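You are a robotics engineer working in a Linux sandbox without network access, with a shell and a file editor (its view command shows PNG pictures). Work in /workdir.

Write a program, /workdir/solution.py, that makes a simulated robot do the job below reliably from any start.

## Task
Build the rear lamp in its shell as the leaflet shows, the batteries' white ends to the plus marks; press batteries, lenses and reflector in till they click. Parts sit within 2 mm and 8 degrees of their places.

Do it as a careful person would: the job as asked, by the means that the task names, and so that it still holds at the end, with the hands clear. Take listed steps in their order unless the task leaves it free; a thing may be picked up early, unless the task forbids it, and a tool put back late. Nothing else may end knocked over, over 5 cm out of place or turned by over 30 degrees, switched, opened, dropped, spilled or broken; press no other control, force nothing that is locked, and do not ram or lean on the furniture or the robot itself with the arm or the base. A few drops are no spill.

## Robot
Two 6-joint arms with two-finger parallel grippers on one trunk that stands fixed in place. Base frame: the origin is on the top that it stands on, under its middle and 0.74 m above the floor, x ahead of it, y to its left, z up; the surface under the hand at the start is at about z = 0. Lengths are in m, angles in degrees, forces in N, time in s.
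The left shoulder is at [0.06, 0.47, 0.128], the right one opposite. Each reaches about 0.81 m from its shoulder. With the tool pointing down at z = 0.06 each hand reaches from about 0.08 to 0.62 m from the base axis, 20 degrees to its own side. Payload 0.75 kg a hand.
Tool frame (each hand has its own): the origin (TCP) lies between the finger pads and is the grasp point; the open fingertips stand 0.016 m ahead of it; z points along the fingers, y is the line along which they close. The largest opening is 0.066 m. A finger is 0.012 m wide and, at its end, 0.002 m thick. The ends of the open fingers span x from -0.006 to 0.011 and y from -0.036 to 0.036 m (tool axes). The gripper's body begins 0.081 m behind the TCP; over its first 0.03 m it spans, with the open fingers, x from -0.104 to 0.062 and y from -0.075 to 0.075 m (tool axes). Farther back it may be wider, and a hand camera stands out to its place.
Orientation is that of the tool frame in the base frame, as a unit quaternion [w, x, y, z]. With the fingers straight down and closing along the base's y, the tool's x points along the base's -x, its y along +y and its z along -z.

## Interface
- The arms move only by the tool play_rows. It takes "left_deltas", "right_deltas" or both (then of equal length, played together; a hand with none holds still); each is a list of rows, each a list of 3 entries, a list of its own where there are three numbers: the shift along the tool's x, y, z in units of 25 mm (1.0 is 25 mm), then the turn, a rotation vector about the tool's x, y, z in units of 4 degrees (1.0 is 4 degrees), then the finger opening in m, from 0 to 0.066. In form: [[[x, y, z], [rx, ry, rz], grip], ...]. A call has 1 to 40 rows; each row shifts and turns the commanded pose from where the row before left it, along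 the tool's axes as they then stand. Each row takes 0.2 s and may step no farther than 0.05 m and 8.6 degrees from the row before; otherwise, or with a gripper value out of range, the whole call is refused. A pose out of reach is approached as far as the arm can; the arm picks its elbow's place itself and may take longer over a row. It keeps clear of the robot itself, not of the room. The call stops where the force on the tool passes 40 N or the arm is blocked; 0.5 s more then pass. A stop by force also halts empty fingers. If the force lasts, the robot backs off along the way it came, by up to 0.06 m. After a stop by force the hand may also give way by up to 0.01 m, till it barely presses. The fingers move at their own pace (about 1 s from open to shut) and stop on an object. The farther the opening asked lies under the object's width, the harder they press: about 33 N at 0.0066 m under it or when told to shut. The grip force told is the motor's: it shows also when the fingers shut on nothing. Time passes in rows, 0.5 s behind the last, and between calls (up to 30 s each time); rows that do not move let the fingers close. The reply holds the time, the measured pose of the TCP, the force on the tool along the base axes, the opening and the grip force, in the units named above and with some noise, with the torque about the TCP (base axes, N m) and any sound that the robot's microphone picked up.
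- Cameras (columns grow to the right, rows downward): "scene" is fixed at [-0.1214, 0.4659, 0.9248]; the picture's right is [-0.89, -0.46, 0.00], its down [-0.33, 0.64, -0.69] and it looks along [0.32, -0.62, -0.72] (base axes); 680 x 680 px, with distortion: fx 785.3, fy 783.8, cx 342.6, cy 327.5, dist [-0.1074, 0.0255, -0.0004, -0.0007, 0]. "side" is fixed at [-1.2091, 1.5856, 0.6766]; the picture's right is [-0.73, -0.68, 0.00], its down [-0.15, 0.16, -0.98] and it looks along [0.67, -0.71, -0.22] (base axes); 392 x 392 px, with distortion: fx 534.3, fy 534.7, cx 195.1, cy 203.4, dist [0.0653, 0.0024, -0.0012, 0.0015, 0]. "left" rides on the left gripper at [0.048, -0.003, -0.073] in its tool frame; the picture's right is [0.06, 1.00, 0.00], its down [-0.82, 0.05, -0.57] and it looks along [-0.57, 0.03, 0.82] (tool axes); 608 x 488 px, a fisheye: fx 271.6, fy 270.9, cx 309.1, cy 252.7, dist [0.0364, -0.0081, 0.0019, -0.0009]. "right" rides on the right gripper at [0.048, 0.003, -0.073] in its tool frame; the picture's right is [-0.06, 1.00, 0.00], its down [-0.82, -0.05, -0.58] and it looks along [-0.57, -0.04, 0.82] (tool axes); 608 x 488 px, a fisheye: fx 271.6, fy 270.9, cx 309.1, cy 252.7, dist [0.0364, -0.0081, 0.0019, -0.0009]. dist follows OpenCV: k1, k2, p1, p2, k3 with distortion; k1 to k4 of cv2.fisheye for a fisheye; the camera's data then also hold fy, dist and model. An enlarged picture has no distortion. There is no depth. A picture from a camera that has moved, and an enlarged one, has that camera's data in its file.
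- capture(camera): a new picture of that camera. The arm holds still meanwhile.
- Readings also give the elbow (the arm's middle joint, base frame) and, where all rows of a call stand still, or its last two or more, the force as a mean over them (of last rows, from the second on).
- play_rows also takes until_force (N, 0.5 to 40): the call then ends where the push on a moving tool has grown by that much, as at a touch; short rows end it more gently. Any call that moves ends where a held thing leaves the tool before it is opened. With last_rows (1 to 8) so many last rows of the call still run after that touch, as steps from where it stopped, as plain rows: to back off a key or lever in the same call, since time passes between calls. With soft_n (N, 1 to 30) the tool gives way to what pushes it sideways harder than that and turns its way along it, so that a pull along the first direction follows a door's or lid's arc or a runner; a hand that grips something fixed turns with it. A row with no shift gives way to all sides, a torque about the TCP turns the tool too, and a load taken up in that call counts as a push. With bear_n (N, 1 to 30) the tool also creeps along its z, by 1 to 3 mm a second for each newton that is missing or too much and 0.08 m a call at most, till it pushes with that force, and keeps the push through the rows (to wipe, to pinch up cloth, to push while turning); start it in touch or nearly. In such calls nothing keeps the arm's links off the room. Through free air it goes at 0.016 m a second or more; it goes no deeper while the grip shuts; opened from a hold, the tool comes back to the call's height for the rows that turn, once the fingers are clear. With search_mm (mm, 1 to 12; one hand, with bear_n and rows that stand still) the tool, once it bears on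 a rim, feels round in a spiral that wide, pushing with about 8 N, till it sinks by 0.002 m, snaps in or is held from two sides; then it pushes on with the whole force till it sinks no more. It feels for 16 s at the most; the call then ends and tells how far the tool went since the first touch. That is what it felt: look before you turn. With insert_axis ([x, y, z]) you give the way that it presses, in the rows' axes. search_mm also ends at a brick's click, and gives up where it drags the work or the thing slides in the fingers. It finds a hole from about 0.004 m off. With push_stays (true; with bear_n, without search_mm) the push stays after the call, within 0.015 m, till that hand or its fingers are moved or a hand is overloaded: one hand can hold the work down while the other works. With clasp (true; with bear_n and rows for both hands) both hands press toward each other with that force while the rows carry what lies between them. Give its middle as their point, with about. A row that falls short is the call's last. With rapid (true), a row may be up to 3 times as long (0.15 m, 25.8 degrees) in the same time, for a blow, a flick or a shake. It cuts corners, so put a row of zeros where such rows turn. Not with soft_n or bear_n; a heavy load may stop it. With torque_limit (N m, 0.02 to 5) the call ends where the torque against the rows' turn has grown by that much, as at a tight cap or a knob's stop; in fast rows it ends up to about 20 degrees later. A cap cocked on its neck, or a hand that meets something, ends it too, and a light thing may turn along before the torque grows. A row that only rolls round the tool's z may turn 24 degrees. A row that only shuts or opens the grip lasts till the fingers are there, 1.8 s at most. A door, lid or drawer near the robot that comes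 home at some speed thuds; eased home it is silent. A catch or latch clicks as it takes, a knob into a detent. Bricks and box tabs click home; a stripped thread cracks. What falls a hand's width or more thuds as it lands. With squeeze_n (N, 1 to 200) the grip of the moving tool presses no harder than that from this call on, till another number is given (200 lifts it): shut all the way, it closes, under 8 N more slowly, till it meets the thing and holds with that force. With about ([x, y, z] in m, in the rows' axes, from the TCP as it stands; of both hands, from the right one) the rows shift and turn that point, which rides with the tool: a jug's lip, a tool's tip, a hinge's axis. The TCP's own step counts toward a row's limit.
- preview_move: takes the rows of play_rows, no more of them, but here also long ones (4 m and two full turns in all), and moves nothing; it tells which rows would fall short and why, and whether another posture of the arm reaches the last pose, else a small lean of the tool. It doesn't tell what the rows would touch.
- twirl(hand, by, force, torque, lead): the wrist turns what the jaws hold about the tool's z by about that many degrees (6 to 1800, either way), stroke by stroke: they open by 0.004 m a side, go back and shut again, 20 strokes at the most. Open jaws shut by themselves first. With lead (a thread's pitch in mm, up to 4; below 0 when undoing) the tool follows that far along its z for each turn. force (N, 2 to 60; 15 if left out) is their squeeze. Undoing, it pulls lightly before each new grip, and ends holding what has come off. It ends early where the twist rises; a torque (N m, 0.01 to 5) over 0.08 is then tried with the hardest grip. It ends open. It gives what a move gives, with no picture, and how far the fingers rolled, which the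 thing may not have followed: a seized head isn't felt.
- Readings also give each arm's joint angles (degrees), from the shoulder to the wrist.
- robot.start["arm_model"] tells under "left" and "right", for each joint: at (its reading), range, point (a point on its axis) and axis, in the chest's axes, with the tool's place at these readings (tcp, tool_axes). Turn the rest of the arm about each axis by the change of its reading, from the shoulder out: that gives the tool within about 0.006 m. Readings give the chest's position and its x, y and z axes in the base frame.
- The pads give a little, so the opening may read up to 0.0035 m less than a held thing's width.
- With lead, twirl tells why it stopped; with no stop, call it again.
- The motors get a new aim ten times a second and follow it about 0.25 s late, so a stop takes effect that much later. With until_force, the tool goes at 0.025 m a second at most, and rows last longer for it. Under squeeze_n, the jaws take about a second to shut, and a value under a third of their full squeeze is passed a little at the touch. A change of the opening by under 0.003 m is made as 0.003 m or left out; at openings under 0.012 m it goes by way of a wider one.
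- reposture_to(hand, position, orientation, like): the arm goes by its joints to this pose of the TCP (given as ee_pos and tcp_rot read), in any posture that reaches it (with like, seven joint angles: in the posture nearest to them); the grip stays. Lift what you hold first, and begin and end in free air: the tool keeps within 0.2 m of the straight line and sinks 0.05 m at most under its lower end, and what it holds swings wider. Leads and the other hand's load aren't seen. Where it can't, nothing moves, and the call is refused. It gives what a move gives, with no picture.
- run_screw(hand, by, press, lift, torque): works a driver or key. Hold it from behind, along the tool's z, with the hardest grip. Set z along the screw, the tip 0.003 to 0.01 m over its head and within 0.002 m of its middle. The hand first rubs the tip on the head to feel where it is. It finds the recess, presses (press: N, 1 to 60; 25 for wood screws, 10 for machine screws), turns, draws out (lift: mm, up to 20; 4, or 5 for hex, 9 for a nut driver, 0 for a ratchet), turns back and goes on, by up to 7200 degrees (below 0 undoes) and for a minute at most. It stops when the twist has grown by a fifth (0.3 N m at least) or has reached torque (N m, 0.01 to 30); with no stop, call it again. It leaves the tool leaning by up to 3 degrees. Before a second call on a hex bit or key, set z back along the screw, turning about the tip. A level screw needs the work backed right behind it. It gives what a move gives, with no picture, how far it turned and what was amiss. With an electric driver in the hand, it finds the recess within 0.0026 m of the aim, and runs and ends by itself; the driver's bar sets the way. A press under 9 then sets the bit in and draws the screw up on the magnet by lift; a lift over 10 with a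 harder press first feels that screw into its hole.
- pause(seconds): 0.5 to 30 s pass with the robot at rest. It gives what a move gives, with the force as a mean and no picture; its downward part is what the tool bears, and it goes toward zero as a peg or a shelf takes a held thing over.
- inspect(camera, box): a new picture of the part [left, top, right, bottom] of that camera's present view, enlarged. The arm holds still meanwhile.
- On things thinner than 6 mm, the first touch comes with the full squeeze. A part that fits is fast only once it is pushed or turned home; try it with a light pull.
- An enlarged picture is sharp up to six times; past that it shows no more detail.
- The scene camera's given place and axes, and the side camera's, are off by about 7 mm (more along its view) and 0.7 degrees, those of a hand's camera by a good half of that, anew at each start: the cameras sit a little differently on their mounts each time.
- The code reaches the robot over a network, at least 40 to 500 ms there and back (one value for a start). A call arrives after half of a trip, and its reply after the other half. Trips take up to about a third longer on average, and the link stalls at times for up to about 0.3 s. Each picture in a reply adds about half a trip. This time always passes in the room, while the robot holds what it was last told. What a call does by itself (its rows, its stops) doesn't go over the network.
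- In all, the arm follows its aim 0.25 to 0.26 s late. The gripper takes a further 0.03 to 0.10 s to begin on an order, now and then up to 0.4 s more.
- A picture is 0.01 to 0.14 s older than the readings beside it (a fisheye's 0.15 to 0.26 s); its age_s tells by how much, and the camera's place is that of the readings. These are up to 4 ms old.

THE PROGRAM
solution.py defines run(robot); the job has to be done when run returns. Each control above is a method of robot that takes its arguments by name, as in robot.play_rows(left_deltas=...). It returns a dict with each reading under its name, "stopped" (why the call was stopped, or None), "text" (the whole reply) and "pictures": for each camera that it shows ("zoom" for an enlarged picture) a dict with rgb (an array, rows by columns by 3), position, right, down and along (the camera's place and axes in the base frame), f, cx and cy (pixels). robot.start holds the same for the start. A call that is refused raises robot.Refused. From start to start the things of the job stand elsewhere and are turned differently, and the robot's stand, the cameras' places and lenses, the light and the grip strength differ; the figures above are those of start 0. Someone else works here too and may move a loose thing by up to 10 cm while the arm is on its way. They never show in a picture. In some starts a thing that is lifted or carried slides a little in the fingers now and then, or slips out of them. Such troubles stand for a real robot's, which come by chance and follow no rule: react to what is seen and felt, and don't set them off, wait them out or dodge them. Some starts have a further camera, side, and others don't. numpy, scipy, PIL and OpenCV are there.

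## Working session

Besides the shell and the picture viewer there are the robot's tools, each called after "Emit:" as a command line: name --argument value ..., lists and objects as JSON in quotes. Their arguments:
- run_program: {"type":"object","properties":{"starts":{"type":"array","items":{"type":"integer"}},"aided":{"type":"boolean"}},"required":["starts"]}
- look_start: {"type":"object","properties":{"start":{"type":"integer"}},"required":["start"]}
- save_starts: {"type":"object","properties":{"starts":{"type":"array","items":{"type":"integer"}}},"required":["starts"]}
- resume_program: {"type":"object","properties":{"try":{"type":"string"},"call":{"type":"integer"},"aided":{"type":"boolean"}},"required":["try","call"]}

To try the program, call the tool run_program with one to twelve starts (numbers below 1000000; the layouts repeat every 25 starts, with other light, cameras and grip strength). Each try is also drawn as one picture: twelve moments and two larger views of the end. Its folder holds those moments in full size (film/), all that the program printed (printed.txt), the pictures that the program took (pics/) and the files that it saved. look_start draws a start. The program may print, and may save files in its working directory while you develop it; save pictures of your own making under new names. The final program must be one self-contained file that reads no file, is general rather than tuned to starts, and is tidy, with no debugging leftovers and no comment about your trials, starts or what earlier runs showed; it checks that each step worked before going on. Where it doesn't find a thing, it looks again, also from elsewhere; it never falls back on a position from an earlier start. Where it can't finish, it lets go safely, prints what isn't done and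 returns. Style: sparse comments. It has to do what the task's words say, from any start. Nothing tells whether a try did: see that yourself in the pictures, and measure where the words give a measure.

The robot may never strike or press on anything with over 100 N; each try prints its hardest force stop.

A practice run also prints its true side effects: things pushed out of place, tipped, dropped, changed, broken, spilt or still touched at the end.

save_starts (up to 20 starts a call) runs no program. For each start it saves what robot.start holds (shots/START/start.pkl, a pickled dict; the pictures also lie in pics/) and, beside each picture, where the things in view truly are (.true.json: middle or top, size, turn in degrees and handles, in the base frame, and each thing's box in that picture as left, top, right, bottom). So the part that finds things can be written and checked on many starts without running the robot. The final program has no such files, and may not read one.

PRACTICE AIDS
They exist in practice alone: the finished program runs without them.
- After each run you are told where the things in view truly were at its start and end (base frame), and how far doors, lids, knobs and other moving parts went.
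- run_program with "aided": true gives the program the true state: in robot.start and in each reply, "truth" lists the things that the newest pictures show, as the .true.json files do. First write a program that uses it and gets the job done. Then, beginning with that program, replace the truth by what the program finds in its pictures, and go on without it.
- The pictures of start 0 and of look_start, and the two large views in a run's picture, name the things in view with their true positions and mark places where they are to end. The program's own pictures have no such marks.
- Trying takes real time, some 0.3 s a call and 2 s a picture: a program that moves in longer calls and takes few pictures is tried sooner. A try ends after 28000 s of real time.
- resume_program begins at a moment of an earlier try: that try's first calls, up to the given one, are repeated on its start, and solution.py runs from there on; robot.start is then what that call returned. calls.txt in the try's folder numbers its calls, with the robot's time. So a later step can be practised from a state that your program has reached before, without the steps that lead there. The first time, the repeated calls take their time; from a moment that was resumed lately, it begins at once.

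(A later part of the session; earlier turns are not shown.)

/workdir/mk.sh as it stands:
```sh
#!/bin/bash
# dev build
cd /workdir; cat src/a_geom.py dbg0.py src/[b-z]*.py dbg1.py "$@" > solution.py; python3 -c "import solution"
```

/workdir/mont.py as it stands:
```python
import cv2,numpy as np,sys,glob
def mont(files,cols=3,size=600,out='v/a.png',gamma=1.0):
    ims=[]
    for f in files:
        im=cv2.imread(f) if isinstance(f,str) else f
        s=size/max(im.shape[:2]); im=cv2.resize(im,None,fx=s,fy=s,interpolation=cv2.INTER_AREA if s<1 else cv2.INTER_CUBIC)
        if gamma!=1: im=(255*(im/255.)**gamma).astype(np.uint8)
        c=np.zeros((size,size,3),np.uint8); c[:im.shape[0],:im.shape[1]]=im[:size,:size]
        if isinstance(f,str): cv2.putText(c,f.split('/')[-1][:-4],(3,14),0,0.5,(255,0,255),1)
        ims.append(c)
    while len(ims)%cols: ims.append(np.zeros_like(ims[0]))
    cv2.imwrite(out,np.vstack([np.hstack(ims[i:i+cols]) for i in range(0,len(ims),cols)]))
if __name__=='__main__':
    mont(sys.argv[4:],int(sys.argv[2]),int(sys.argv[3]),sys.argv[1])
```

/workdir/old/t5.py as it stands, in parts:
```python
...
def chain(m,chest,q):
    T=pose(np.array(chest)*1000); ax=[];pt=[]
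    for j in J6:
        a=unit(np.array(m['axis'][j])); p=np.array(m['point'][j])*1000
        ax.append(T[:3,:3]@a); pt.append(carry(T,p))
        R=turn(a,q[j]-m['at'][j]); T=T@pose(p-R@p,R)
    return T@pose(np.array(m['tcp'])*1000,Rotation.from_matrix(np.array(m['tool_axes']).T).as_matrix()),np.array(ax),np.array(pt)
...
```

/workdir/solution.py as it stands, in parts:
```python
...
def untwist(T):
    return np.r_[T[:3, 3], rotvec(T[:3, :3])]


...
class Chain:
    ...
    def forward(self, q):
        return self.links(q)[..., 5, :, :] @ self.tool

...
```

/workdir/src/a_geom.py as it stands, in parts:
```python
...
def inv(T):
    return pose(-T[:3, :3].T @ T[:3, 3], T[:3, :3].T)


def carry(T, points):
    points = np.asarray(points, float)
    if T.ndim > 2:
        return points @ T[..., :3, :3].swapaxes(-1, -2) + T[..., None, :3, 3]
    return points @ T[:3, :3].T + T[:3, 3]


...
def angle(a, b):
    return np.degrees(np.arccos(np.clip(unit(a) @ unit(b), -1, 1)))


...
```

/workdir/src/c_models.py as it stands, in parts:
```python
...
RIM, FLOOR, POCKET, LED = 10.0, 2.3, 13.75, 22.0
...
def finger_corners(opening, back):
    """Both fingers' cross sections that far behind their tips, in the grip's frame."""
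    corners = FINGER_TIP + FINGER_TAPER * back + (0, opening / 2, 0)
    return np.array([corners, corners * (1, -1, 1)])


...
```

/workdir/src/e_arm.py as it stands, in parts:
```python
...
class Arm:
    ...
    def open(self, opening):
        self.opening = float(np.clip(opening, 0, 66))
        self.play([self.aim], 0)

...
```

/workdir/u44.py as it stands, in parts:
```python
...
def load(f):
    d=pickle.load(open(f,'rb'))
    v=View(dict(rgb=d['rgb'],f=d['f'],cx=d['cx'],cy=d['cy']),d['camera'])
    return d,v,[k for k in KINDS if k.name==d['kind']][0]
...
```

View /workdir/runs/053_start3/film.png

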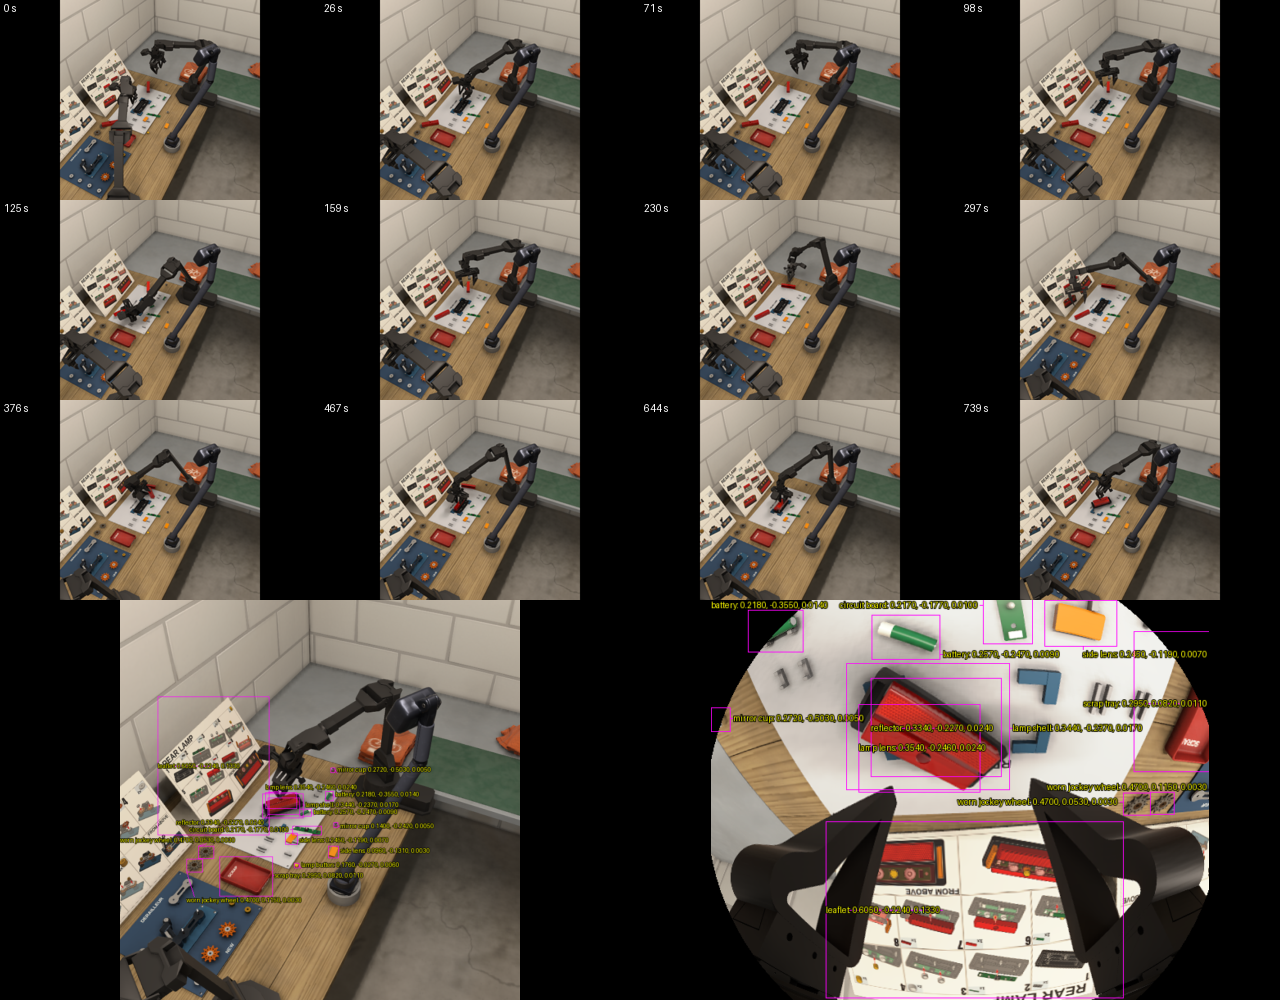

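```bash
cd /workdir && awk '$1>=62 && $1<=76' runs/053_start3/log.txt | cut -c1-170; python3 mont.py v/a.png 4 450 runs/053_start3/o0{67,68,69,70,71,72,73,74}.jpg
```

```text
 62   ways [(0.26, [-0.0, 0.0, 1.0])]
 62   marks [0.   0.   0.   0.   1.98 0.   0.   0.35]
 62 IDENT reflector -1 [ 334.54 -366.36   13.39] (0, [0.344, -0.21, 0.018]) (0, [0.336, -0.359, 0.015])
 62   preview [ 21.23  -0.6  130.9    1.96  46.11  -7.7 ] every row is in reach
 62 reflector [ 334.54 -366.36   13.39] cost 0.19 tilt 2.27
 63   over 0.68 [ 0.85  0.56  0.11  1.36 -0.11  0.23]
 63   at [ 1.28  1.04 -0.39 -0.03 -0.15 -0.24] [0.3 1.2 3.9]
 63   at [ 0.79  1.01  0.7   0.37 -0.16  0.33] [-1.9 -2.   0.4]
 63   at [-0.4  -0.36 -1.72  0.01  0.24 -0.33] [ 1.2  0.3 -5. ]
 63   at [-0.32 -0.41 -0.93 -0.02  0.34 -0.29] [0.9 0.9 3.5]
 63   at [-0.06 -0.32  0.73 -0.33 -0.1   0.4 ] [-4.5 -2.3  0.1]
 63   width 22.90 32.60 [-0.13 -0.31  1.13 -0.3  -0.16  0.3 ]
 64   held 0.55 [ 0.4  -0.09 -0.53 -0.13  1.37 -0.3 ]
 64   held 0.61 [-0.4   0.   -0.86 -0.31  3.06 -0.08]
 64   held 0.61 [-2.04 -0.01 -0.6  -0.09  4.46  0.07]
 65   shell 0.75 [ 0.14  0.67 -0.08 -0.04  0.02 -0.14]
 66   held 0.71 [ 0.07  0.05 -0.39  0.04  0.25  0.07]
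 66   held 0.71 [ 0.07  0.05 -0.4   0.03  0.26  0.07]
 66   held 0.71 [ 0.07  0.05 -0.4   0.03  0.26  0.07]
 66     low 29.35 [ 0.16  0.7  -0.1  -0.04 -0.04] [ 0.7  0.6 -4.7]
 66     low 25.38 [-0.58 -0.11 -0.44  0.31 -0.07] [0.4 1.3 3.9]
 67   shell 0.69 [ 0.76  0.73 -0.06 -0.05  0.02 -0.33]
 68   held 0.66 [-0.01  0.08 -0.33 -0.23 -0.07 -0.03]
 68   held 0.66 [-0.01  0.09 -0.33 -0.23 -0.07 -0.03]
 68   held 0.66 [-0.01  0.09 -0.33 -0.23 -0.07 -0.03]
 68     low 25.69 [-1.23 -0.23 -0.36  0.53  0.17] [0.4 1.3 3.9]
 68     low 21.88 [-0.9  -1.03 -0.16 -0.03  0.72] [1.  0.8 1.9]
 68     low 19.35 [-0.74 -0.64  0.06  0.03 -0.  ] [0.2 1.1 3.3]
 68     low 16.65 [-0.54 -0.47 -0.03  0.14 -0.13] [-1.6 -1.8  1.9]
 68     low 15.16 [-0.25 -0.31  0.06  0.02 -0.14] [0.1 2.1 2.9]
 68     low 13.43 [ 0.25  0.04  0.07 -0.04 -0.13] [0.6 1.2 3. ]
 68     low 11.65 [ 0.31  0.22  0.03 -0.02 -0.05] [ 1.4 -0.2  3.7]
 68     low 9.12 [ 0.06  0.06  0.01  0.02 -0.07] [0.7 0.  3.1]
 68     low 9.12 [ 0.06  0.06  0.01  0.02 -0.07] [0.7 0.  3.1]
 68     low 8.14 [ 0.54  0.09  0.04 -0.06  0.03] [-0.6 -1.3  8.4]
 68     low 8.22 [ 0.67  0.23  0.1  -0.12  0.03] [-0.3 -0.6  9.3]
 68     low 8.22 [ 0.64  0.22  0.09 -0.09 -0.28] [1.  2.  8.2]
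 68     low 8.22 [ 0.64  0.22  0.09 -0.09 -0.28] [-0.7 -0.1  7.7]
 69   tight 0.75 [-0.51  0.    0.27 -0.27  0.62  0.4 ]
 70   shell 0.72 [ 0.57  0.76 -0.07 -0.02  0.03 -0.12]
 71   held 0.68 [ 0.07 -0.03  0.01  0.02  0.24  0.06]
 71   held 0.68 [ 0.07 -0.03  0.01  0.01  0.24  0.06]
 71   held 0.68 [ 0.07 -0.03  0.02  0.01  0.23  0.06]
 71     low 30.66 [-0.36 -0.5  -0.31 -0.09  0.11] [-0.4  2.1 -5.8]
 71     low 28.81 [-0.76  0.4  -0.   -0.06  0.19] [0.  0.8 3.2]
 71     low 25.78 [ 0.27  0.48  0.16  0.07 -0.04] [0.3 0.6 3. ]
 71     low 25.05 [0.02 0.17 0.09 0.05 0.06] [0.3 1.  2.6]
 72   shell 0.72 [ 0.48  0.79  0.01 -0.02  0.04 -0.07]
 73   held 0.67 [-0.04  0.04  0.34  0.02 -0.15 -0.02]
 73   held 0.67 [-0.04  0.04  0.35  0.03 -0.16 -0.03]
 73   held 0.67 [-0.04  0.04  0.35  0.03 -0.16 -0.02]
 73     low 24.64 [0.06 0.18 0.25 0.01 0.03] [0.3 1.  2.6]
 73     low 22.87 [-0.37  0.2   0.22  0.    0.14] [ 0.1 -0.4  3.2]
 73     low 20.19 [-0.4   0.08  0.05  0.07  0.  ] [-0.5 -1.9  1.6]
 73     low 18.69 [-0.55  0.68  0.03  0.14 -0.09] [ 0.2 -0.9  2.9]
 73     low 16.17 [-0.44  0.96  0.06  0.03  0.  ] [0.2 0.5 3.7]
 73     low 14.48 [ 1.15 -0.54 -0.35 -0.27 -0.13] [0.5 0.4 2. ]
 73     low 12.02 [ 0.54 -0.13 -0.11 -0.19  0.03] [0.5 0.4 4.1]
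 73     low 9.32 [-0.32  0.09 -0.01  0.03  0.13] [-0.2 -0.4  2.8]
 73     low 9.32 [-0.32  0.09 -0.01  0.03  0.13] [-0.2 -0.4  2.8]
 73     low 7.76 [-0.43  0.47  0.1   0.    0.16] [0.3 1.  4. ]
 73     low 5.48 [-0.26  0.26  0.02  0.05 -0.14] [-0.5 -1.1  3.3]
 73     low 2.30 [-0.32  0.04 -0.13  0.14  0.05] [-1.5 -0.1  3.2]
 74   held 0.68 [-0.09 -0.05  0.06  0.01 -0.14  0.11]
 74   held 0.69 [-0.12 -0.06  0.1   0.03 -0.2   0.11]
 74   held 0.68 [-0.05 -0.05  0.02 -0.   -0.07  0.12]
 74   engaged [0.17 0.03 0.07] [-0.27  0.1   2.24]
 74     low 2.30 [0. 0. 0. 0. 0.] [-1.5 -0.1  3.2]
 75   shell 0.14 [ 0.65 -0.54 -0.2  -0.04  0.04  0.05]
 75   shell 0.19 [10.56 -0.92  0.04  0.01  0.29 -0.73]
 75 TROUBLE the shell is not to be seen
 76   shell 0.14 [ 0.76 -0.65 -0.4  -0.03  0.01  0.02]
 76   shell 0.18 [14.6  -2.72  4.23 -0.06 -0.24 -0.07]
 76 TROUBLE the shell is not to be seen
```

View /workdir/v/a.png

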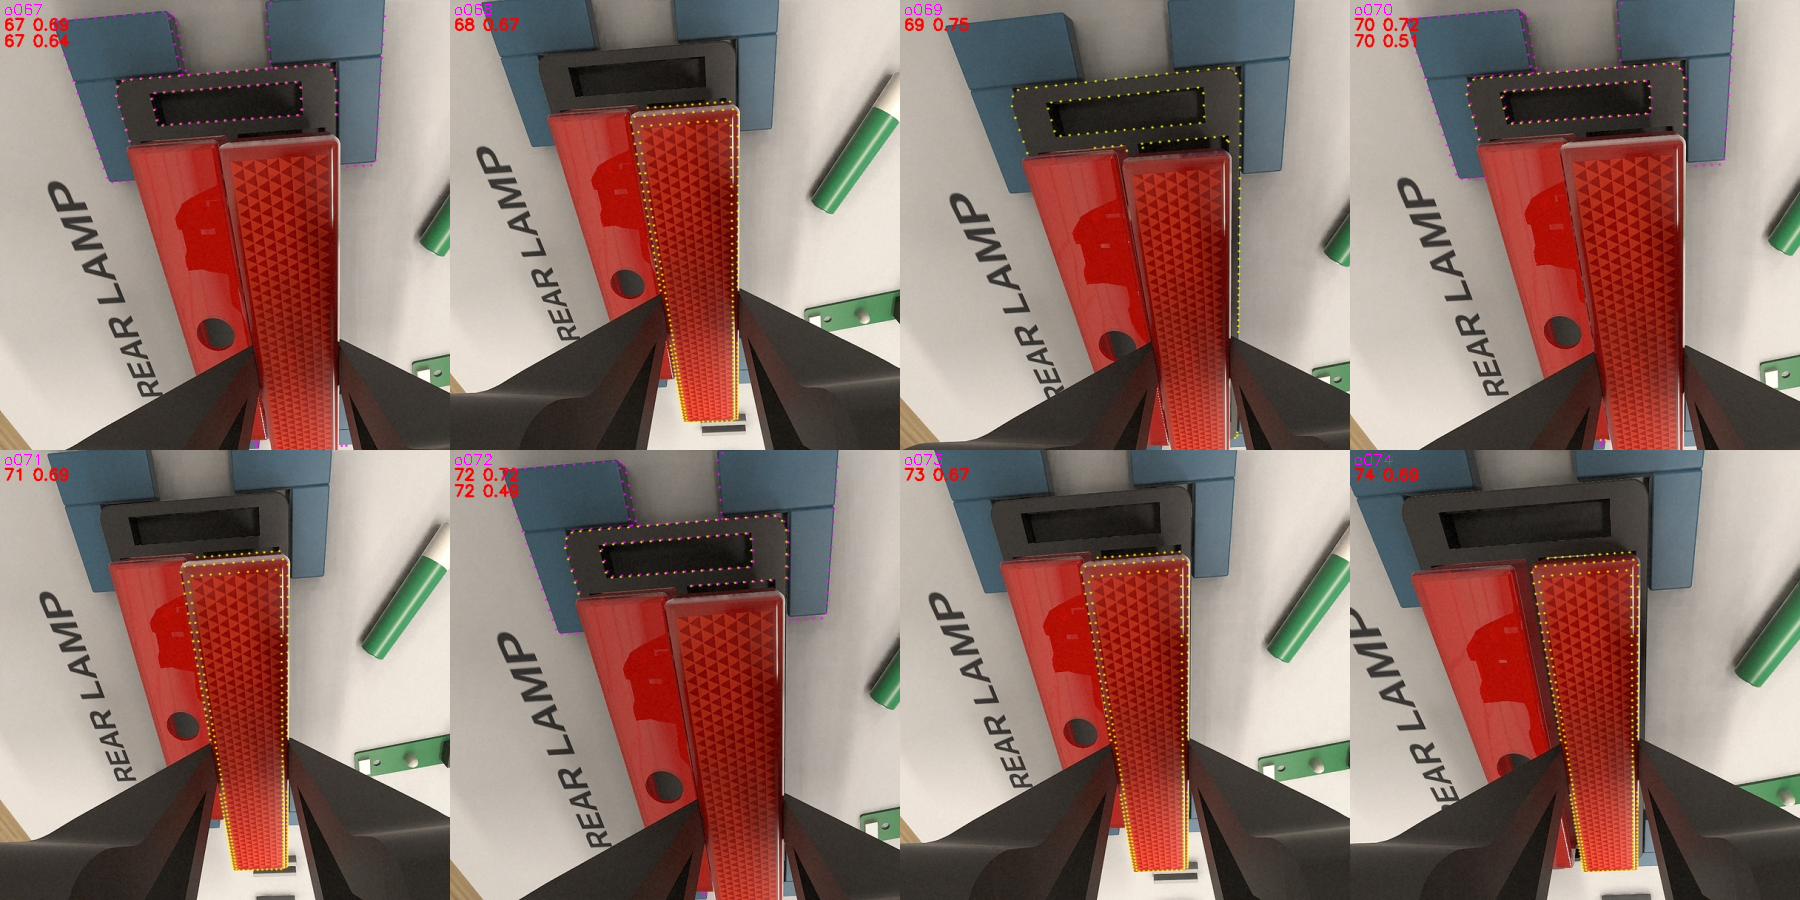

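```bash
cd /workdir && grep -n "inspect" runs/053_start3/calls.txt | tail -14 | cut -c1-150; ls runs/053_start3; sed -n 355,375p runs/053_start3/calls.txt | cut -c1-260; python3 - <<'E'
import numpy as np
np.set_printoptions(precision=2,suppress=True,linewidth=200)
k=np.load('runs/053_start3/kin.npy'); print(len(k)); print(k[-22:,:15])
E
```

```text
323:323 640.3 s inspect
327:327 646.2 s inspect
328:328 646.5 s inspect
339:339 665.9 s inspect
345:345 677.3 s inspect
350:350 683.3 s inspect
355:355 689.3 s inspect
360:360 695.2 s inspect
365:365 701.1 s inspect
370:370 707.2 s inspect
375:375 713.2 s inspect
380:380 719.1 s inspect
385:385 725.0 s inspect
394:394 739.1 s inspect
calls.txt
film
film.png
held021.pkl
held022.pkl
held025.pkl
held026.pkl
held041.pkl
held042.pkl
held045.pkl
held047.pkl
held049.pkl
held052.pkl
held054.pkl
held055.pkl
held060.pkl
held061.pkl
held064.pkl
held066.pkl
held068.pkl
held071.pkl
held073.pkl
held074.pkl
kin.npy
log.txt
o001.jpg
o002.jpg
o003.jpg
o004.jpg
o005.jpg
o006.jpg
o007.jpg
o008.jpg
o009.jpg
o010.jpg
o011.jpg
o012.jpg
o013.jpg
o014.jpg
o015.jpg
o016.jpg
o017.jpg
o018.jpg
o019.jpg
o020.jpg
o021.jpg
o022.jpg
o023.jpg
o024.jpg
o025.jpg
o026.jpg
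o027.jpg
o028.jpg
o029.jpg
o030.jpg
o031.jpg
o032.jpg
o033.jpg
o034.jpg
o035.jpg
o036.jpg
o037.jpg
o038.jpg
o039.jpg
o040.jpg
o041.jpg
o042.jpg
o043.jpg
o044.jpg
o045.jpg
o046.jpg
o047.jpg
o048.jpg
o049.jpg
o050.jpg
o051.jpg
o052.jpg
o053.jpg
o054.jpg
o055.jpg
o056.jpg
o057.jpg
o058.jpg
o059.jpg
o060.jpg
o061.jpg
o062.jpg
o063.jpg
o064.jpg
o065.jpg
o066.jpg
o067.jpg
o068.jpg
o069.jpg
o070.jpg
o071.jpg
o072.jpg
o073.jpg
o074.jpg
o075.jpg
o076.jpg
o077.jpg
o078.jpg
o079.jpg
o080.jpg
o081.jpg
o082.jpg
o083.jpg
o084.jpg
pics
printed.txt
solution.py
355 689.3 s inspect
356 691.2 s play_rows
357 692.5 s play_rows
358 693.8 s play_rows
359 695.1 s play_rows
360 695.2 s inspect
361 697.1 s play_rows
362 698.4 s play_rows
363 699.6 s play_rows
364 701.0 s play_rows
365 701.1 s inspect
366 703.1 s play_rows
367 704.4 s play_rows
368 705.8 s play_rows
369 707.1 s play_rows
370 707.2 s inspect
371 709.2 s play_rows
372 710.4 s play_rows
373 711.7 s play_rows
374 713.0 s play_rows
375 713.2 s inspect
284
[[ 50.08   1.18 117.94 -11.81  50.93  59.    50.08   0.38 118.21 -11.51  50.83  59.3   -1.7    0.    -1.8 ]
 [ 50.07   1.2  117.89 -11.81  50.98  59.    50.08   0.38 118.21 -11.51  50.83  59.15   0.2   -0.3   -2.2 ]
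 [ 50.08   1.18 117.62 -11.86  51.21  59.27  50.26   0.81 117.6  -11.69  51.18  59.79  -3.    -4.5   -1.2 ]
 [ 50.07   1.18 117.57 -11.81  51.34  59.29  50.08   0.38 117.82 -11.46  51.11  59.27   3.9    3.3   -0.4 ]
 [ 50.08   1.16 117.6  -11.81  51.31  59.3   50.08   0.38 117.82 -11.46  51.11  59.27   3.1    3.9    0.2 ]
 [ 50.07   1.15 117.61 -11.81  51.32  59.29  50.08   0.38 117.82 -11.46  51.11  59.27   3.2    2.7    0.2 ]
 [ 50.1    1.18 117.95 -11.9   51.23  59.5   50.26   1.14 118.24 -11.69  50.94  59.79   1.4    1.4    3.3 ]
 [ 50.08   1.19 117.95 -11.79  51.25  59.51  50.1    0.38 118.15 -11.5   51.13  59.5    2.1    2.    -1.8 ]
 [ 50.08   1.15 117.97 -11.8   51.23  59.52  50.1    0.38 118.15 -11.5   51.13  59.5    1.5    2.5   -1.5 ]
 [ 50.08   1.13 117.96 -11.8   51.2   59.52  50.1    0.38 118.15 -11.5   51.13  59.5    1.7    1.2   -1.4 ]
 [ 50.07   1.13 117.89 -11.91  50.98  59.78  50.26   1.18 117.6  -11.69  50.94  59.79  -3.9   -4.5    0.6 ]
 [ 50.07   1.16 117.82 -11.93  51.01  59.78  50.07   0.33 118.09 -11.51  50.88  59.78   1.3    0.7   -1.3 ]
 [ 50.07   1.13 117.83 -11.93  51.    59.78  50.07   0.33 118.09 -11.51  50.88  59.78   1.2    1.3   -1.  ]
 [ 50.07   1.12 117.83 -11.93  51.01  59.78  50.07   0.33 118.09 -11.51  50.88  59.78   1.4    0.7   -2.7 ]
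 [ 50.09   1.28 117.63 -12.04  51.32  59.48  50.26   1.18 117.6  -11.68  51.18  59.49  -3.8   -5.2   -0.9 ]
 [ 50.07   1.28 117.57 -11.92  51.37  59.49  50.09   0.48 117.83 -11.64  51.22  59.48   0.     0.9   -1.2 ]
 [ 50.13   1.26 117.56 -11.89  51.42  59.5   50.09   0.48 117.83 -11.64  51.22  59.48   0.4    0.    -2.1 ]
 [ 50.13   1.27 117.54 -11.89  51.42  59.5   50.09   0.48 117.83 -11.63  51.22  59.48  -0.4    0.6   -1.3 ]
 [ 50.13   1.24 117.51 -11.9   51.65  59.6   50.13   0.47 117.74 -11.49  51.32  59.5    1.3    1.4   -0.9 ]
 [ 50.12   1.21 117.52 -11.86  51.61  59.73  50.13   0.47 117.74 -11.49  51.32  59.5    2.     1.5   -0.5 ]
 [ 50.11   1.21 117.51 -11.87  51.61  59.73  50.13   0.47 117.74 -11.49  51.39  59.58   1.3    1.    -0.8 ]
 [ 30.97 -17.55 109.91   3.06  85.65  31.96  30.83 -18.49 109.92   3.42  85.66  31.83   0.4    1.6   -4.3 ]]
```

```bash
cd /workdir && cat > wd.py <<'E'
import json,glob,sys,re
for f in sorted(glob.glob(sys.argv[1]+'/pics/3[34]*'))[:12]: print(f)
E
python3 wd.py runs/053_start3; sed -n 336,346p runs/053_start3/calls.txt; ls runs/053_start3/film; python3 - <<'E'
import numpy as np,harness as H
from solution import *
np.set_printoptions(precision=2,suppress=True,linewidth=200)
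k=np.load('runs/053_start3/kin.npy'); j=H.job(3)
for r in k[-42:-32]:
    print(untwist(j.arm.chain.forward(r[:6]))[:3], r[12:18])
E
python3 mont.py v/a.png 3 600 runs/053_start3/o0{75,76,84}.jpg
```

```text
runs/053_start3/pics/331_zoom.json
runs/053_start3/pics/331_zoom.png
runs/053_start3/pics/341_zoom.json
runs/053_start3/pics/341_zoom.png
runs/053_start3/pics/343_zoom.json
runs/053_start3/pics/343_zoom.png
runs/053_start3/pics/344_zoom.json
runs/053_start3/pics/344_zoom.png
runs/053_start3/pics/349_zoom.json
runs/053_start3/pics/349_zoom.png
336 661.8 s play_rows
337 663.7 s play_rows
338 665.5 s play_rows
339 665.9 s inspect
340 668.1 s play_rows
341 669.3 s play_rows
342 671.4 s play_rows
343 673.0 s play_rows
344 677.2 s play_rows
345 677.3 s inspect
346 679.3 s play_rows
00_0s.png
01_26s.png
02_71s.png
03_98s.png
04_125s.png
05_159s.png
06_230s.png
07_297s.png
08_376s.png
09_467s.png
10_644s.png
11_739s.png
[ 313.61 -206.59   48.58] [ 0.7   2.2  -6.2   0.2  -0.17 -0.06]
[ 313.83 -206.88   64.29] [ 1.3   1.6  -6.3   0.21 -0.11 -0.03]
[ 317.98 -210.61   88.02] [ 4.6   6.1  -0.3  -0.13  0.19 -0.09]
[ 318.18 -210.1    88.2 ] [-0.3  -1.2  -1.    0.16 -0.17  0.1 ]
[ 318.19 -210.1    88.3 ] [-0.3  -0.8  -1.4   0.12 -0.15  0.09]
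[ 318.   -210.28   88.38] [-0.5  -0.8  -1.9   0.14 -0.11  0.06]
[ 317.78 -210.69   86.59] [-2.6  -4.   -0.4   0.04  0.06 -0.02]
[ 317.79 -210.88   86.79] [-0.2  -0.5  -1.3   0.21 -0.1   0.03]
[ 317.81 -210.88   86.88] [-0.2  -1.3  -1.5   0.22 -0.08  0.02]
[ 317.81 -210.88   86.88] [-0.9  -0.8  -1.5   0.2  -0.1  -0.01]
```

View /workdir/v/a.png

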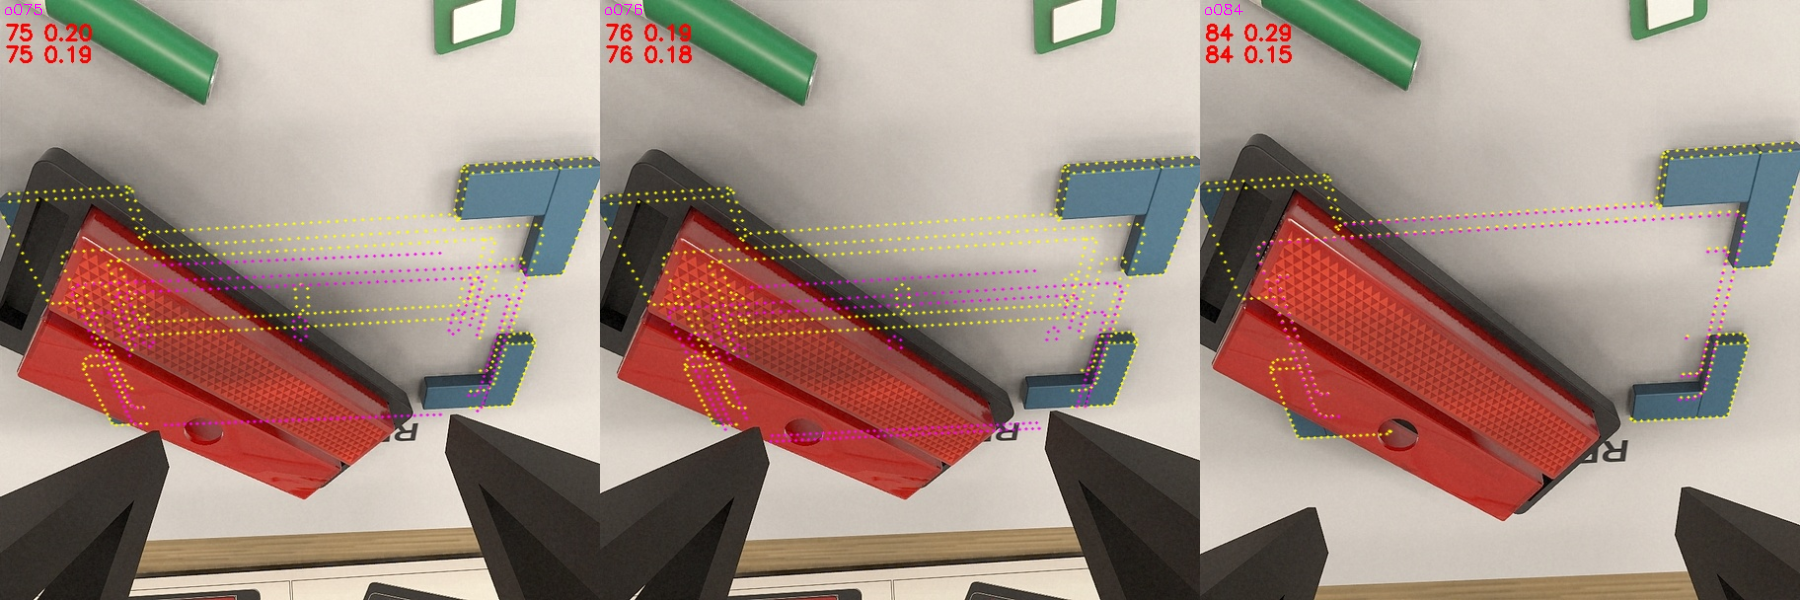

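```bash
cd /workdir && cat > solution.py <<'E'
def run(robot):
    print(robot.start['right_width'], robot.start['right_ee_pos'], robot.start['right_wrist_force'], robot.start['right_finger_force'])
    robot.inspect(camera='right', box=[200, 130, 420, 350])
    robot.capture(camera='right')
E
```

```text
(no output)
```

Emit:
resume_program --try "runs/053_start3" --call 342 --aided true

```text
start 3: the program ran to its end; ended at 672 s after 2 calls; force stops 0; side effects: lamp reflector is still touched; lamp lens is still touched; picture: runs/054_start3/film.png
truly, at the start (base frame, m): circuit board middle [0.217, -0.177, 0.01], turned 11.0 degrees; mirror cup middle [0.272, -0.503, 0.005], turned -94.0 degrees; mirror cup middle [0.14, -0.242, 0.005], turned 171.0 degrees; lamp button middle [0.176, -0.027, 0.006], turned 91.0 degrees; battery middle [0.218, -0.355, 0.014], turned -90.0 degrees; side lens middle [0.096, -0.131, 0.003], turned -174.0 degrees; battery middle [0.257, -0.247, 0.009], turned -119.0 degrees; side lens middle [0.245, -0.119, 0.007], turned -3.0 degrees; lamp lens middle [0.431, 0.021, 0.016], turned -139.0 degrees; reflector middle [0.38, -0.41, 0.015], turned -63.0 degrees; scrap tray middle [0.295, 0.082, 0.011], turned -90.0 degrees; thumb nut middle [0.277, 0.188, 0.013], turned -90.0 degrees; worn jockey wheel middle [0.47, 0.053, 0.003], turned -90.0 degrees; lamp shell middle [0.33, -0.21, 0.012], turned -90.0 degrees; thumb nut middle [0.222, 0.188, 0.013], turned -90.0 degrees; worn jockey wheel middle [0.47, 0.115, 0.003], turned -90.0 degrees
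truly, at the end (base frame, m): circuit board middle [0.217, -0.177, 0.01], turned 11.0 degrees; mirror cup middle [0.272, -0.503, 0.005], turned -94.0 degrees; mirror cup middle [0.14, -0.242, 0.005], turned 171.0 degrees; lamp button middle [0.176, -0.027, 0.006], turned 91.0 degrees; battery middle [0.218, -0.355, 0.014], turned -90.0 degrees; side lens middle [0.096, -0.131, 0.003], turned -174.0 degrees; battery middle [0.257, -0.247, 0.009], turned -119.0 degrees; side lens middle [0.245, -0.119, 0.007], turned -3.0 degrees; lamp lens middle [0.344, -0.21, 0.026], turned -90.0 degrees; reflector middle [0.316, -0.21, 0.027], turned -90.0 degrees; lamp shell middle [0.33, -0.21, 0.019], turned -90.0 degrees; leaflet middle [0.398, 0.9, 0.133], turned -90.0 degrees; sixteen-tooth cog middle [0.168, 0.71, 0.021], turned -90.0 degrees; leaflet middle [0.605, -0.224, 0.133], turned -87.0 degrees; scrap tray middle [0.295, 0.082, 0.011], turned -90.0 degrees; worn jockey wheel middle [0.47, 0.053, 0.003], turned -90.0 degrees
0.026 [0.3134, -0.2068, 0.0486] [0.1, 0.9, -6.0] 0.0
```

```bash
cd /workdir && ls runs/054_start3/pics | head; python3 mont.py v/a.png 2 800 runs/054_start3/pics/*zoom.png runs/054_start3/pics/*right.png
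```

```text
390_zoom.json
390_zoom.png
391_right.json
391_right.png
```

View /workdir/v/a.png

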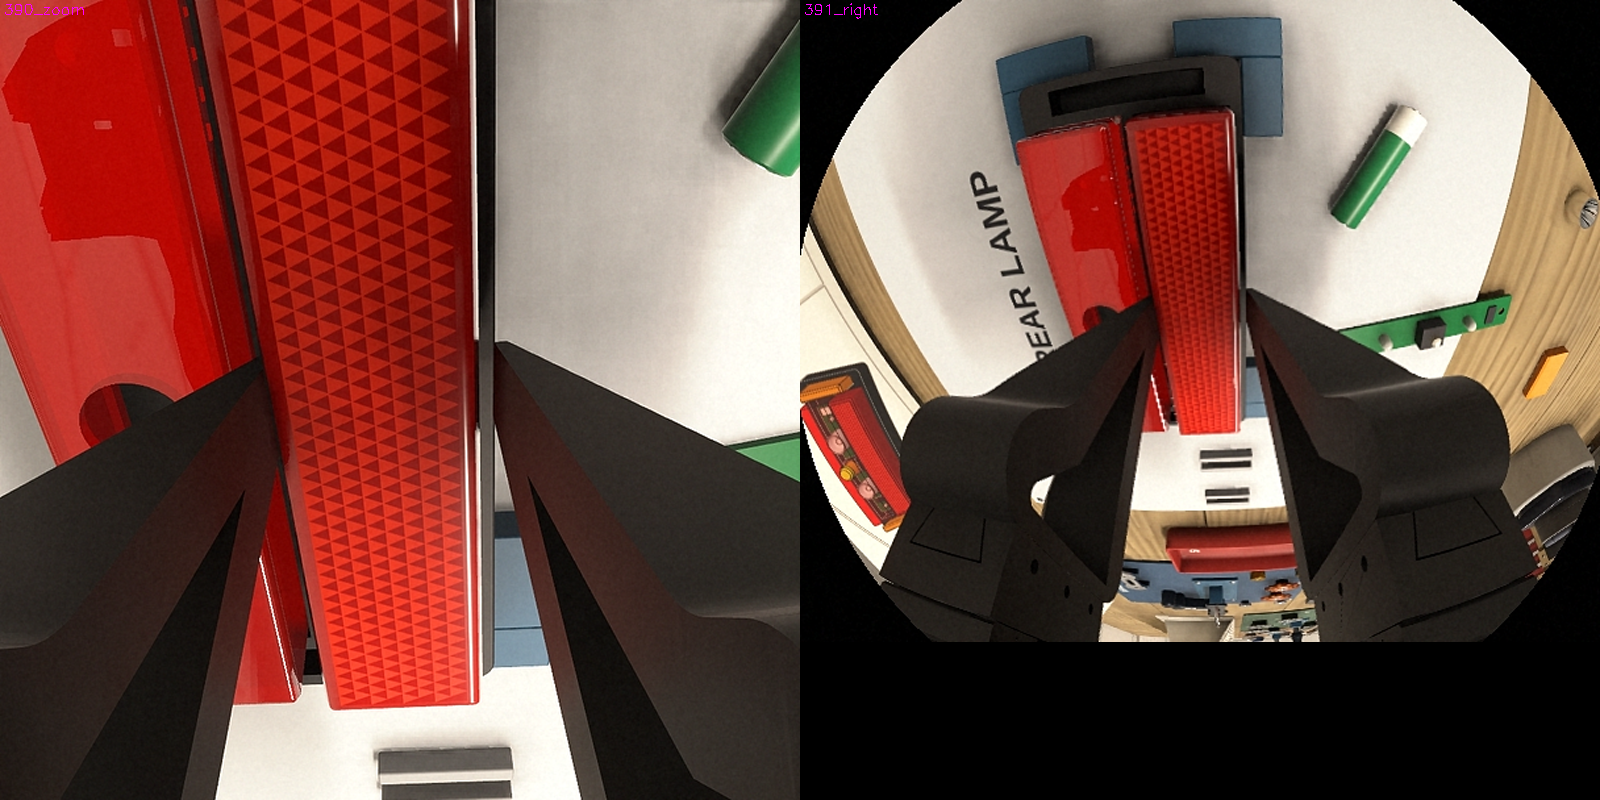

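```bash
cd /workdir && ./mk.sh x14.py && python3 - <<'E'
import glob,pickle,numpy as np
from solution import *
out=[]
for f in sorted(glob.glob('runs/*/held*.pkl')):
    d=pickle.load(open(f,'rb'))
    if d['kind']=='reflector' and d['shell'] is not None:
        G=inv(d['shell'])@d['grip']; H=inv(d['held'])
        tips=carry(G,finger_corners(d['width'],0).reshape(-1,3))
        out.append((24.7-G[2,3],24.7-tips[:,2].min(),22-H[2,3],angle(G[:3,2],-Z),G[0,3]+POCKET,f))
for o in sorted(out)[::-1]: print(np.round(o[:5],1),o[5])
E
```

```text
[ 6.6  7.   8.9  3.2 -0.3] runs/053_start3/held074.pkl
[ 6.2  6.4  7.5  0.8 -0.9] runs/044_start77/held098.pkl
[ 5.9  6.   8.9  1.6 -0.1] runs/031_start1/held178.pkl
[ 5.6  5.6  7.3  0.3 -0.1] runs/042_start61/held100.pkl
[ 5.4  6.4  9.4  9.8 -0. ] runs/035_start37/held104.pkl
[ 5.4  5.5  7.3  0.4 -0.2] runs/042_start59/held122.pkl
[5.4 5.5 7.6 0.4 0.4] runs/044_start73/held112.pkl
[5.4 5.4 8.2 0.3 0.1] runs/042_start69/held125.pkl
[5.4 5.5 7.9 1.4 0.2] runs/033_start33/held143.pkl
[ 5.3  5.6  9.2  3.2 -0.3] runs/029_start12/held112.pkl
[5.1 5.2 7.3 0.4 0.1] runs/033_start26/held146.pkl
[ 5.   5.4  7.9  3.  -0.4] runs/034_start28/held123.pkl
[5.  5.2 7.4 0.6 0.6] runs/031_start8/held143.pkl
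[5.  5.  7.5 0.1 0.1] runs/033_start39/held147.pkl
[ 4.9  5.2  8.1  2.9 -0.3] runs/031_start6/held133.pkl
[4.9 5.  9.1 1.  0.3] runs/053_start4/held081.pkl
[4.9 5.1 8.2 1.2 0. ] runs/046_start119/held108.pkl
[ 4.9  5.   6.9  0.5 -0.2] runs/034_start29/held108.pkl
[4.8 5.1 7.3 1.8 0.1] runs/043_start69/held103.pkl
[ 4.8  5.2  6.6  3.7 -0.4] runs/029_start1/held106.pkl
[4.7 4.8 7.  0.5 0.1] runs/053_start1/held114.pkl
[ 4.7  4.8  6.8  0.5 -1.2] runs/029_start13/held112.pkl
[4.6 4.7 7.2 0.9 0.2] runs/027_start7/held123.pkl
[4.5 5.  6.7 5.2 0.2] runs/039_start20/held112.pkl
[4.4 5.1 7.8 4.7 0. ] runs/029_start0/held109.pkl
[ 4.4  4.6  7.1  1.1 -0.2] runs/040_start19/held108.pkl
[4.4 4.5 7.  1.  0.1] runs/032_start1/held150.pkl
[ 4.4  4.5  6.9  0.8 -0. ] runs/027_start4/held120.pkl
[ 4.4  4.5  7.4  1.1 -0.6] runs/032_start10/held154.pkl
[4.3 4.4 7.2 0.4 0.1] runs/044_start79/held098.pkl
[4.3 4.4 6.8 0.4 0.4] runs/044_start74/held104.pkl
[ 4.2  4.4  6.1  1.4 -0.9] runs/046_start116/held100.pkl
[ 4.2  4.5  5.9  1.7 -0.1] runs/034_start32/held105.pkl
[ 4.2  5.7  7.5 16.2 -0.6] runs/029_start6/held117.pkl
[ 4.1  4.4  7.   0.9 -0.8] runs/028_start10/held122.pkl
[ 4.1  5.6  6.5 16.2 -0.5] runs/021_start6/held099.pkl
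[ 4.1  4.3  6.6  1.1 -0.3] runs/029_start14/held104.pkl
[ 4.1  4.1  6.7  0.1 -0.2] runs/035_start38/held106.pkl
[ 4.   4.6  6.3  6.5 -0.2] runs/040_start16/held099.pkl
[4.  4.1 6.3 0.8 0.4] runs/021_start2/held095.pkl
[3.9 4.2 6.6 2.7 0.1] runs/031_start14/held184.pkl
[3.9 4.2 6.  3.2 0.2] runs/033_start1/held167.pkl
[ 3.9  4.2  5.6  2.6 -0.3] runs/021_start9/held096.pkl
[ 3.8  4.7  7.2  9.1 -0.3] runs/026_start7/held117.pkl
[ 3.8  3.8  6.6  0.6 -0.3] runs/043_start65/held102.pkl
[ 3.8  4.2  7.1  2.8 -0.5] runs/044_start78/held115.pkl
[ 3.7  3.7  6.5  0.1 -0.4] runs/034_start34/held106.pkl
[ 3.7  4.   6.7  3.2 -1.1] runs/021_start7/held100.pkl
[3.7 3.8 6.2 1.  0. ] runs/034_start30/held107.pkl
[3.6 4.3 6.9 4.7 0.3] runs/032_start14/held150.pkl
[3.6 3.9 7.1 1.3 0.2] runs/040_start18/held152.pkl
[ 3.6  5.   5.8 15.3 -1. ] runs/044_start81/held098.pkl
[ 3.5  4.   6.1  5.5 -0.1] runs/044_start70/held098.pkl
[3.4 3.6 6.8 0.5 0. ] runs/028_start10/held116.pkl
[ 3.4  3.8  6.3  4.5 -0.5] runs/040_start20/held099.pkl
[ 3.4  3.5  6.7  0.7 -0.3] runs/035_start35/held104.pkl
[3.3 3.4 6.1 0.4 0.3] runs/044_start82/held106.pkl
[ 3.2  3.5  6.4  3.1 -0.1] runs/032_start7/held144.pkl
[3.2 3.2 5.5 0.4 0.6] runs/029_start3/held127.pkl
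[ 3.1  5.4  6.4 22.1  0.1] runs/029_start8/held106.pkl
[ 3.1  4.8  6.4 17.5 -0.6] runs/034_start31/held105.pkl
[3.1 3.2 6.4 0.4 0.2] runs/035_start36/held112.pkl
[ 3.   3.1  4.8  0.3 -0.1] runs/042_start63/held119.pkl
[ 3.   5.1  6.  21.7 -0.2] runs/021_start8/held097.pkl
[ 3.   3.1  6.3  1.3 -0.9] runs/034_start27/held109.pkl
[ 3.   3.5  5.5  2.9 -0. ] runs/021_start5/held105.pkl
[ 2.9  4.1  5.3 11.8 -0.1] runs/021_start0/held094.pkl
[ 2.8  4.9  5.7 22.3  0.3] runs/042_start58/held112.pkl
[ 2.7  2.9  5.4  0.9 -0.2] runs/044_start76/held113.pkl
[2.7 3.3 5.8 6.8 0.2] runs/044_start75/held133.pkl
[ 2.6  3.1  5.3  2.3 -0.2] runs/028_start5/held118.pkl
[ 2.6  3.3  5.5  5.8 -1.3] runs/028_start11/held126.pkl
[ 2.5  2.6  5.9  0.7 -0.1] runs/032_start14/held144.pkl
[ 2.3  3.2  5.6  3.7 -0.5] runs/028_start5/held129.pkl
[ 2.3  2.4  4.7  0.4 -0.1] runs/028_start2/held124.pkl
[2.2 2.9 5.6 5.5 0.1] runs/040_start21/held116.pkl
[ 2.2  2.8  4.9  2.4 -0.3] runs/027_start9/held113.pkl
[ 2.2  3.3  5.  12.9 -0.3] runs/044_start72/held098.pkl
[ 2.   2.1  4.6  0.2 -0.1] runs/028_start2/held118.pkl
[ 2.   2.2  4.   1.8 -0. ] runs/044_start71/held108.pkl
[ 2.   2.1  4.5  0.6 -0.9] runs/053_start2/held171.pkl
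[1.9 2.1 6.9 1.6 0.2] runs/027_start4/held115.pkl
[ 1.8  2.9  5.  10.7 -0.1] runs/029_start0/held103.pkl
[1.7 2.3 3.9 6.4 0.3] runs/034_start25/held110.pkl
[1.7 2.1 4.9 2.4 0.9] runs/042_start68/held098.pkl
[1.6 1.8 5.6 1.7 0.2] runs/040_start21/held110.pkl
[ 1.5  1.8  5.9  1.2 -0. ] runs/039_start43/held114.pkl
[ 1.5  1.7  4.8  1.2 -0.4] runs/028_start11/held114.pkl
[0.8 1.1 5.3 1.4 0.4] runs/028_start11/held120.pkl
[ 0.4  1.4  3.8 10.4  0.5] runs/034_start25/held104.pkl
[ 0.3  0.8  3.4  4.4 -0.5] runs/042_start55/held107.pkl
```

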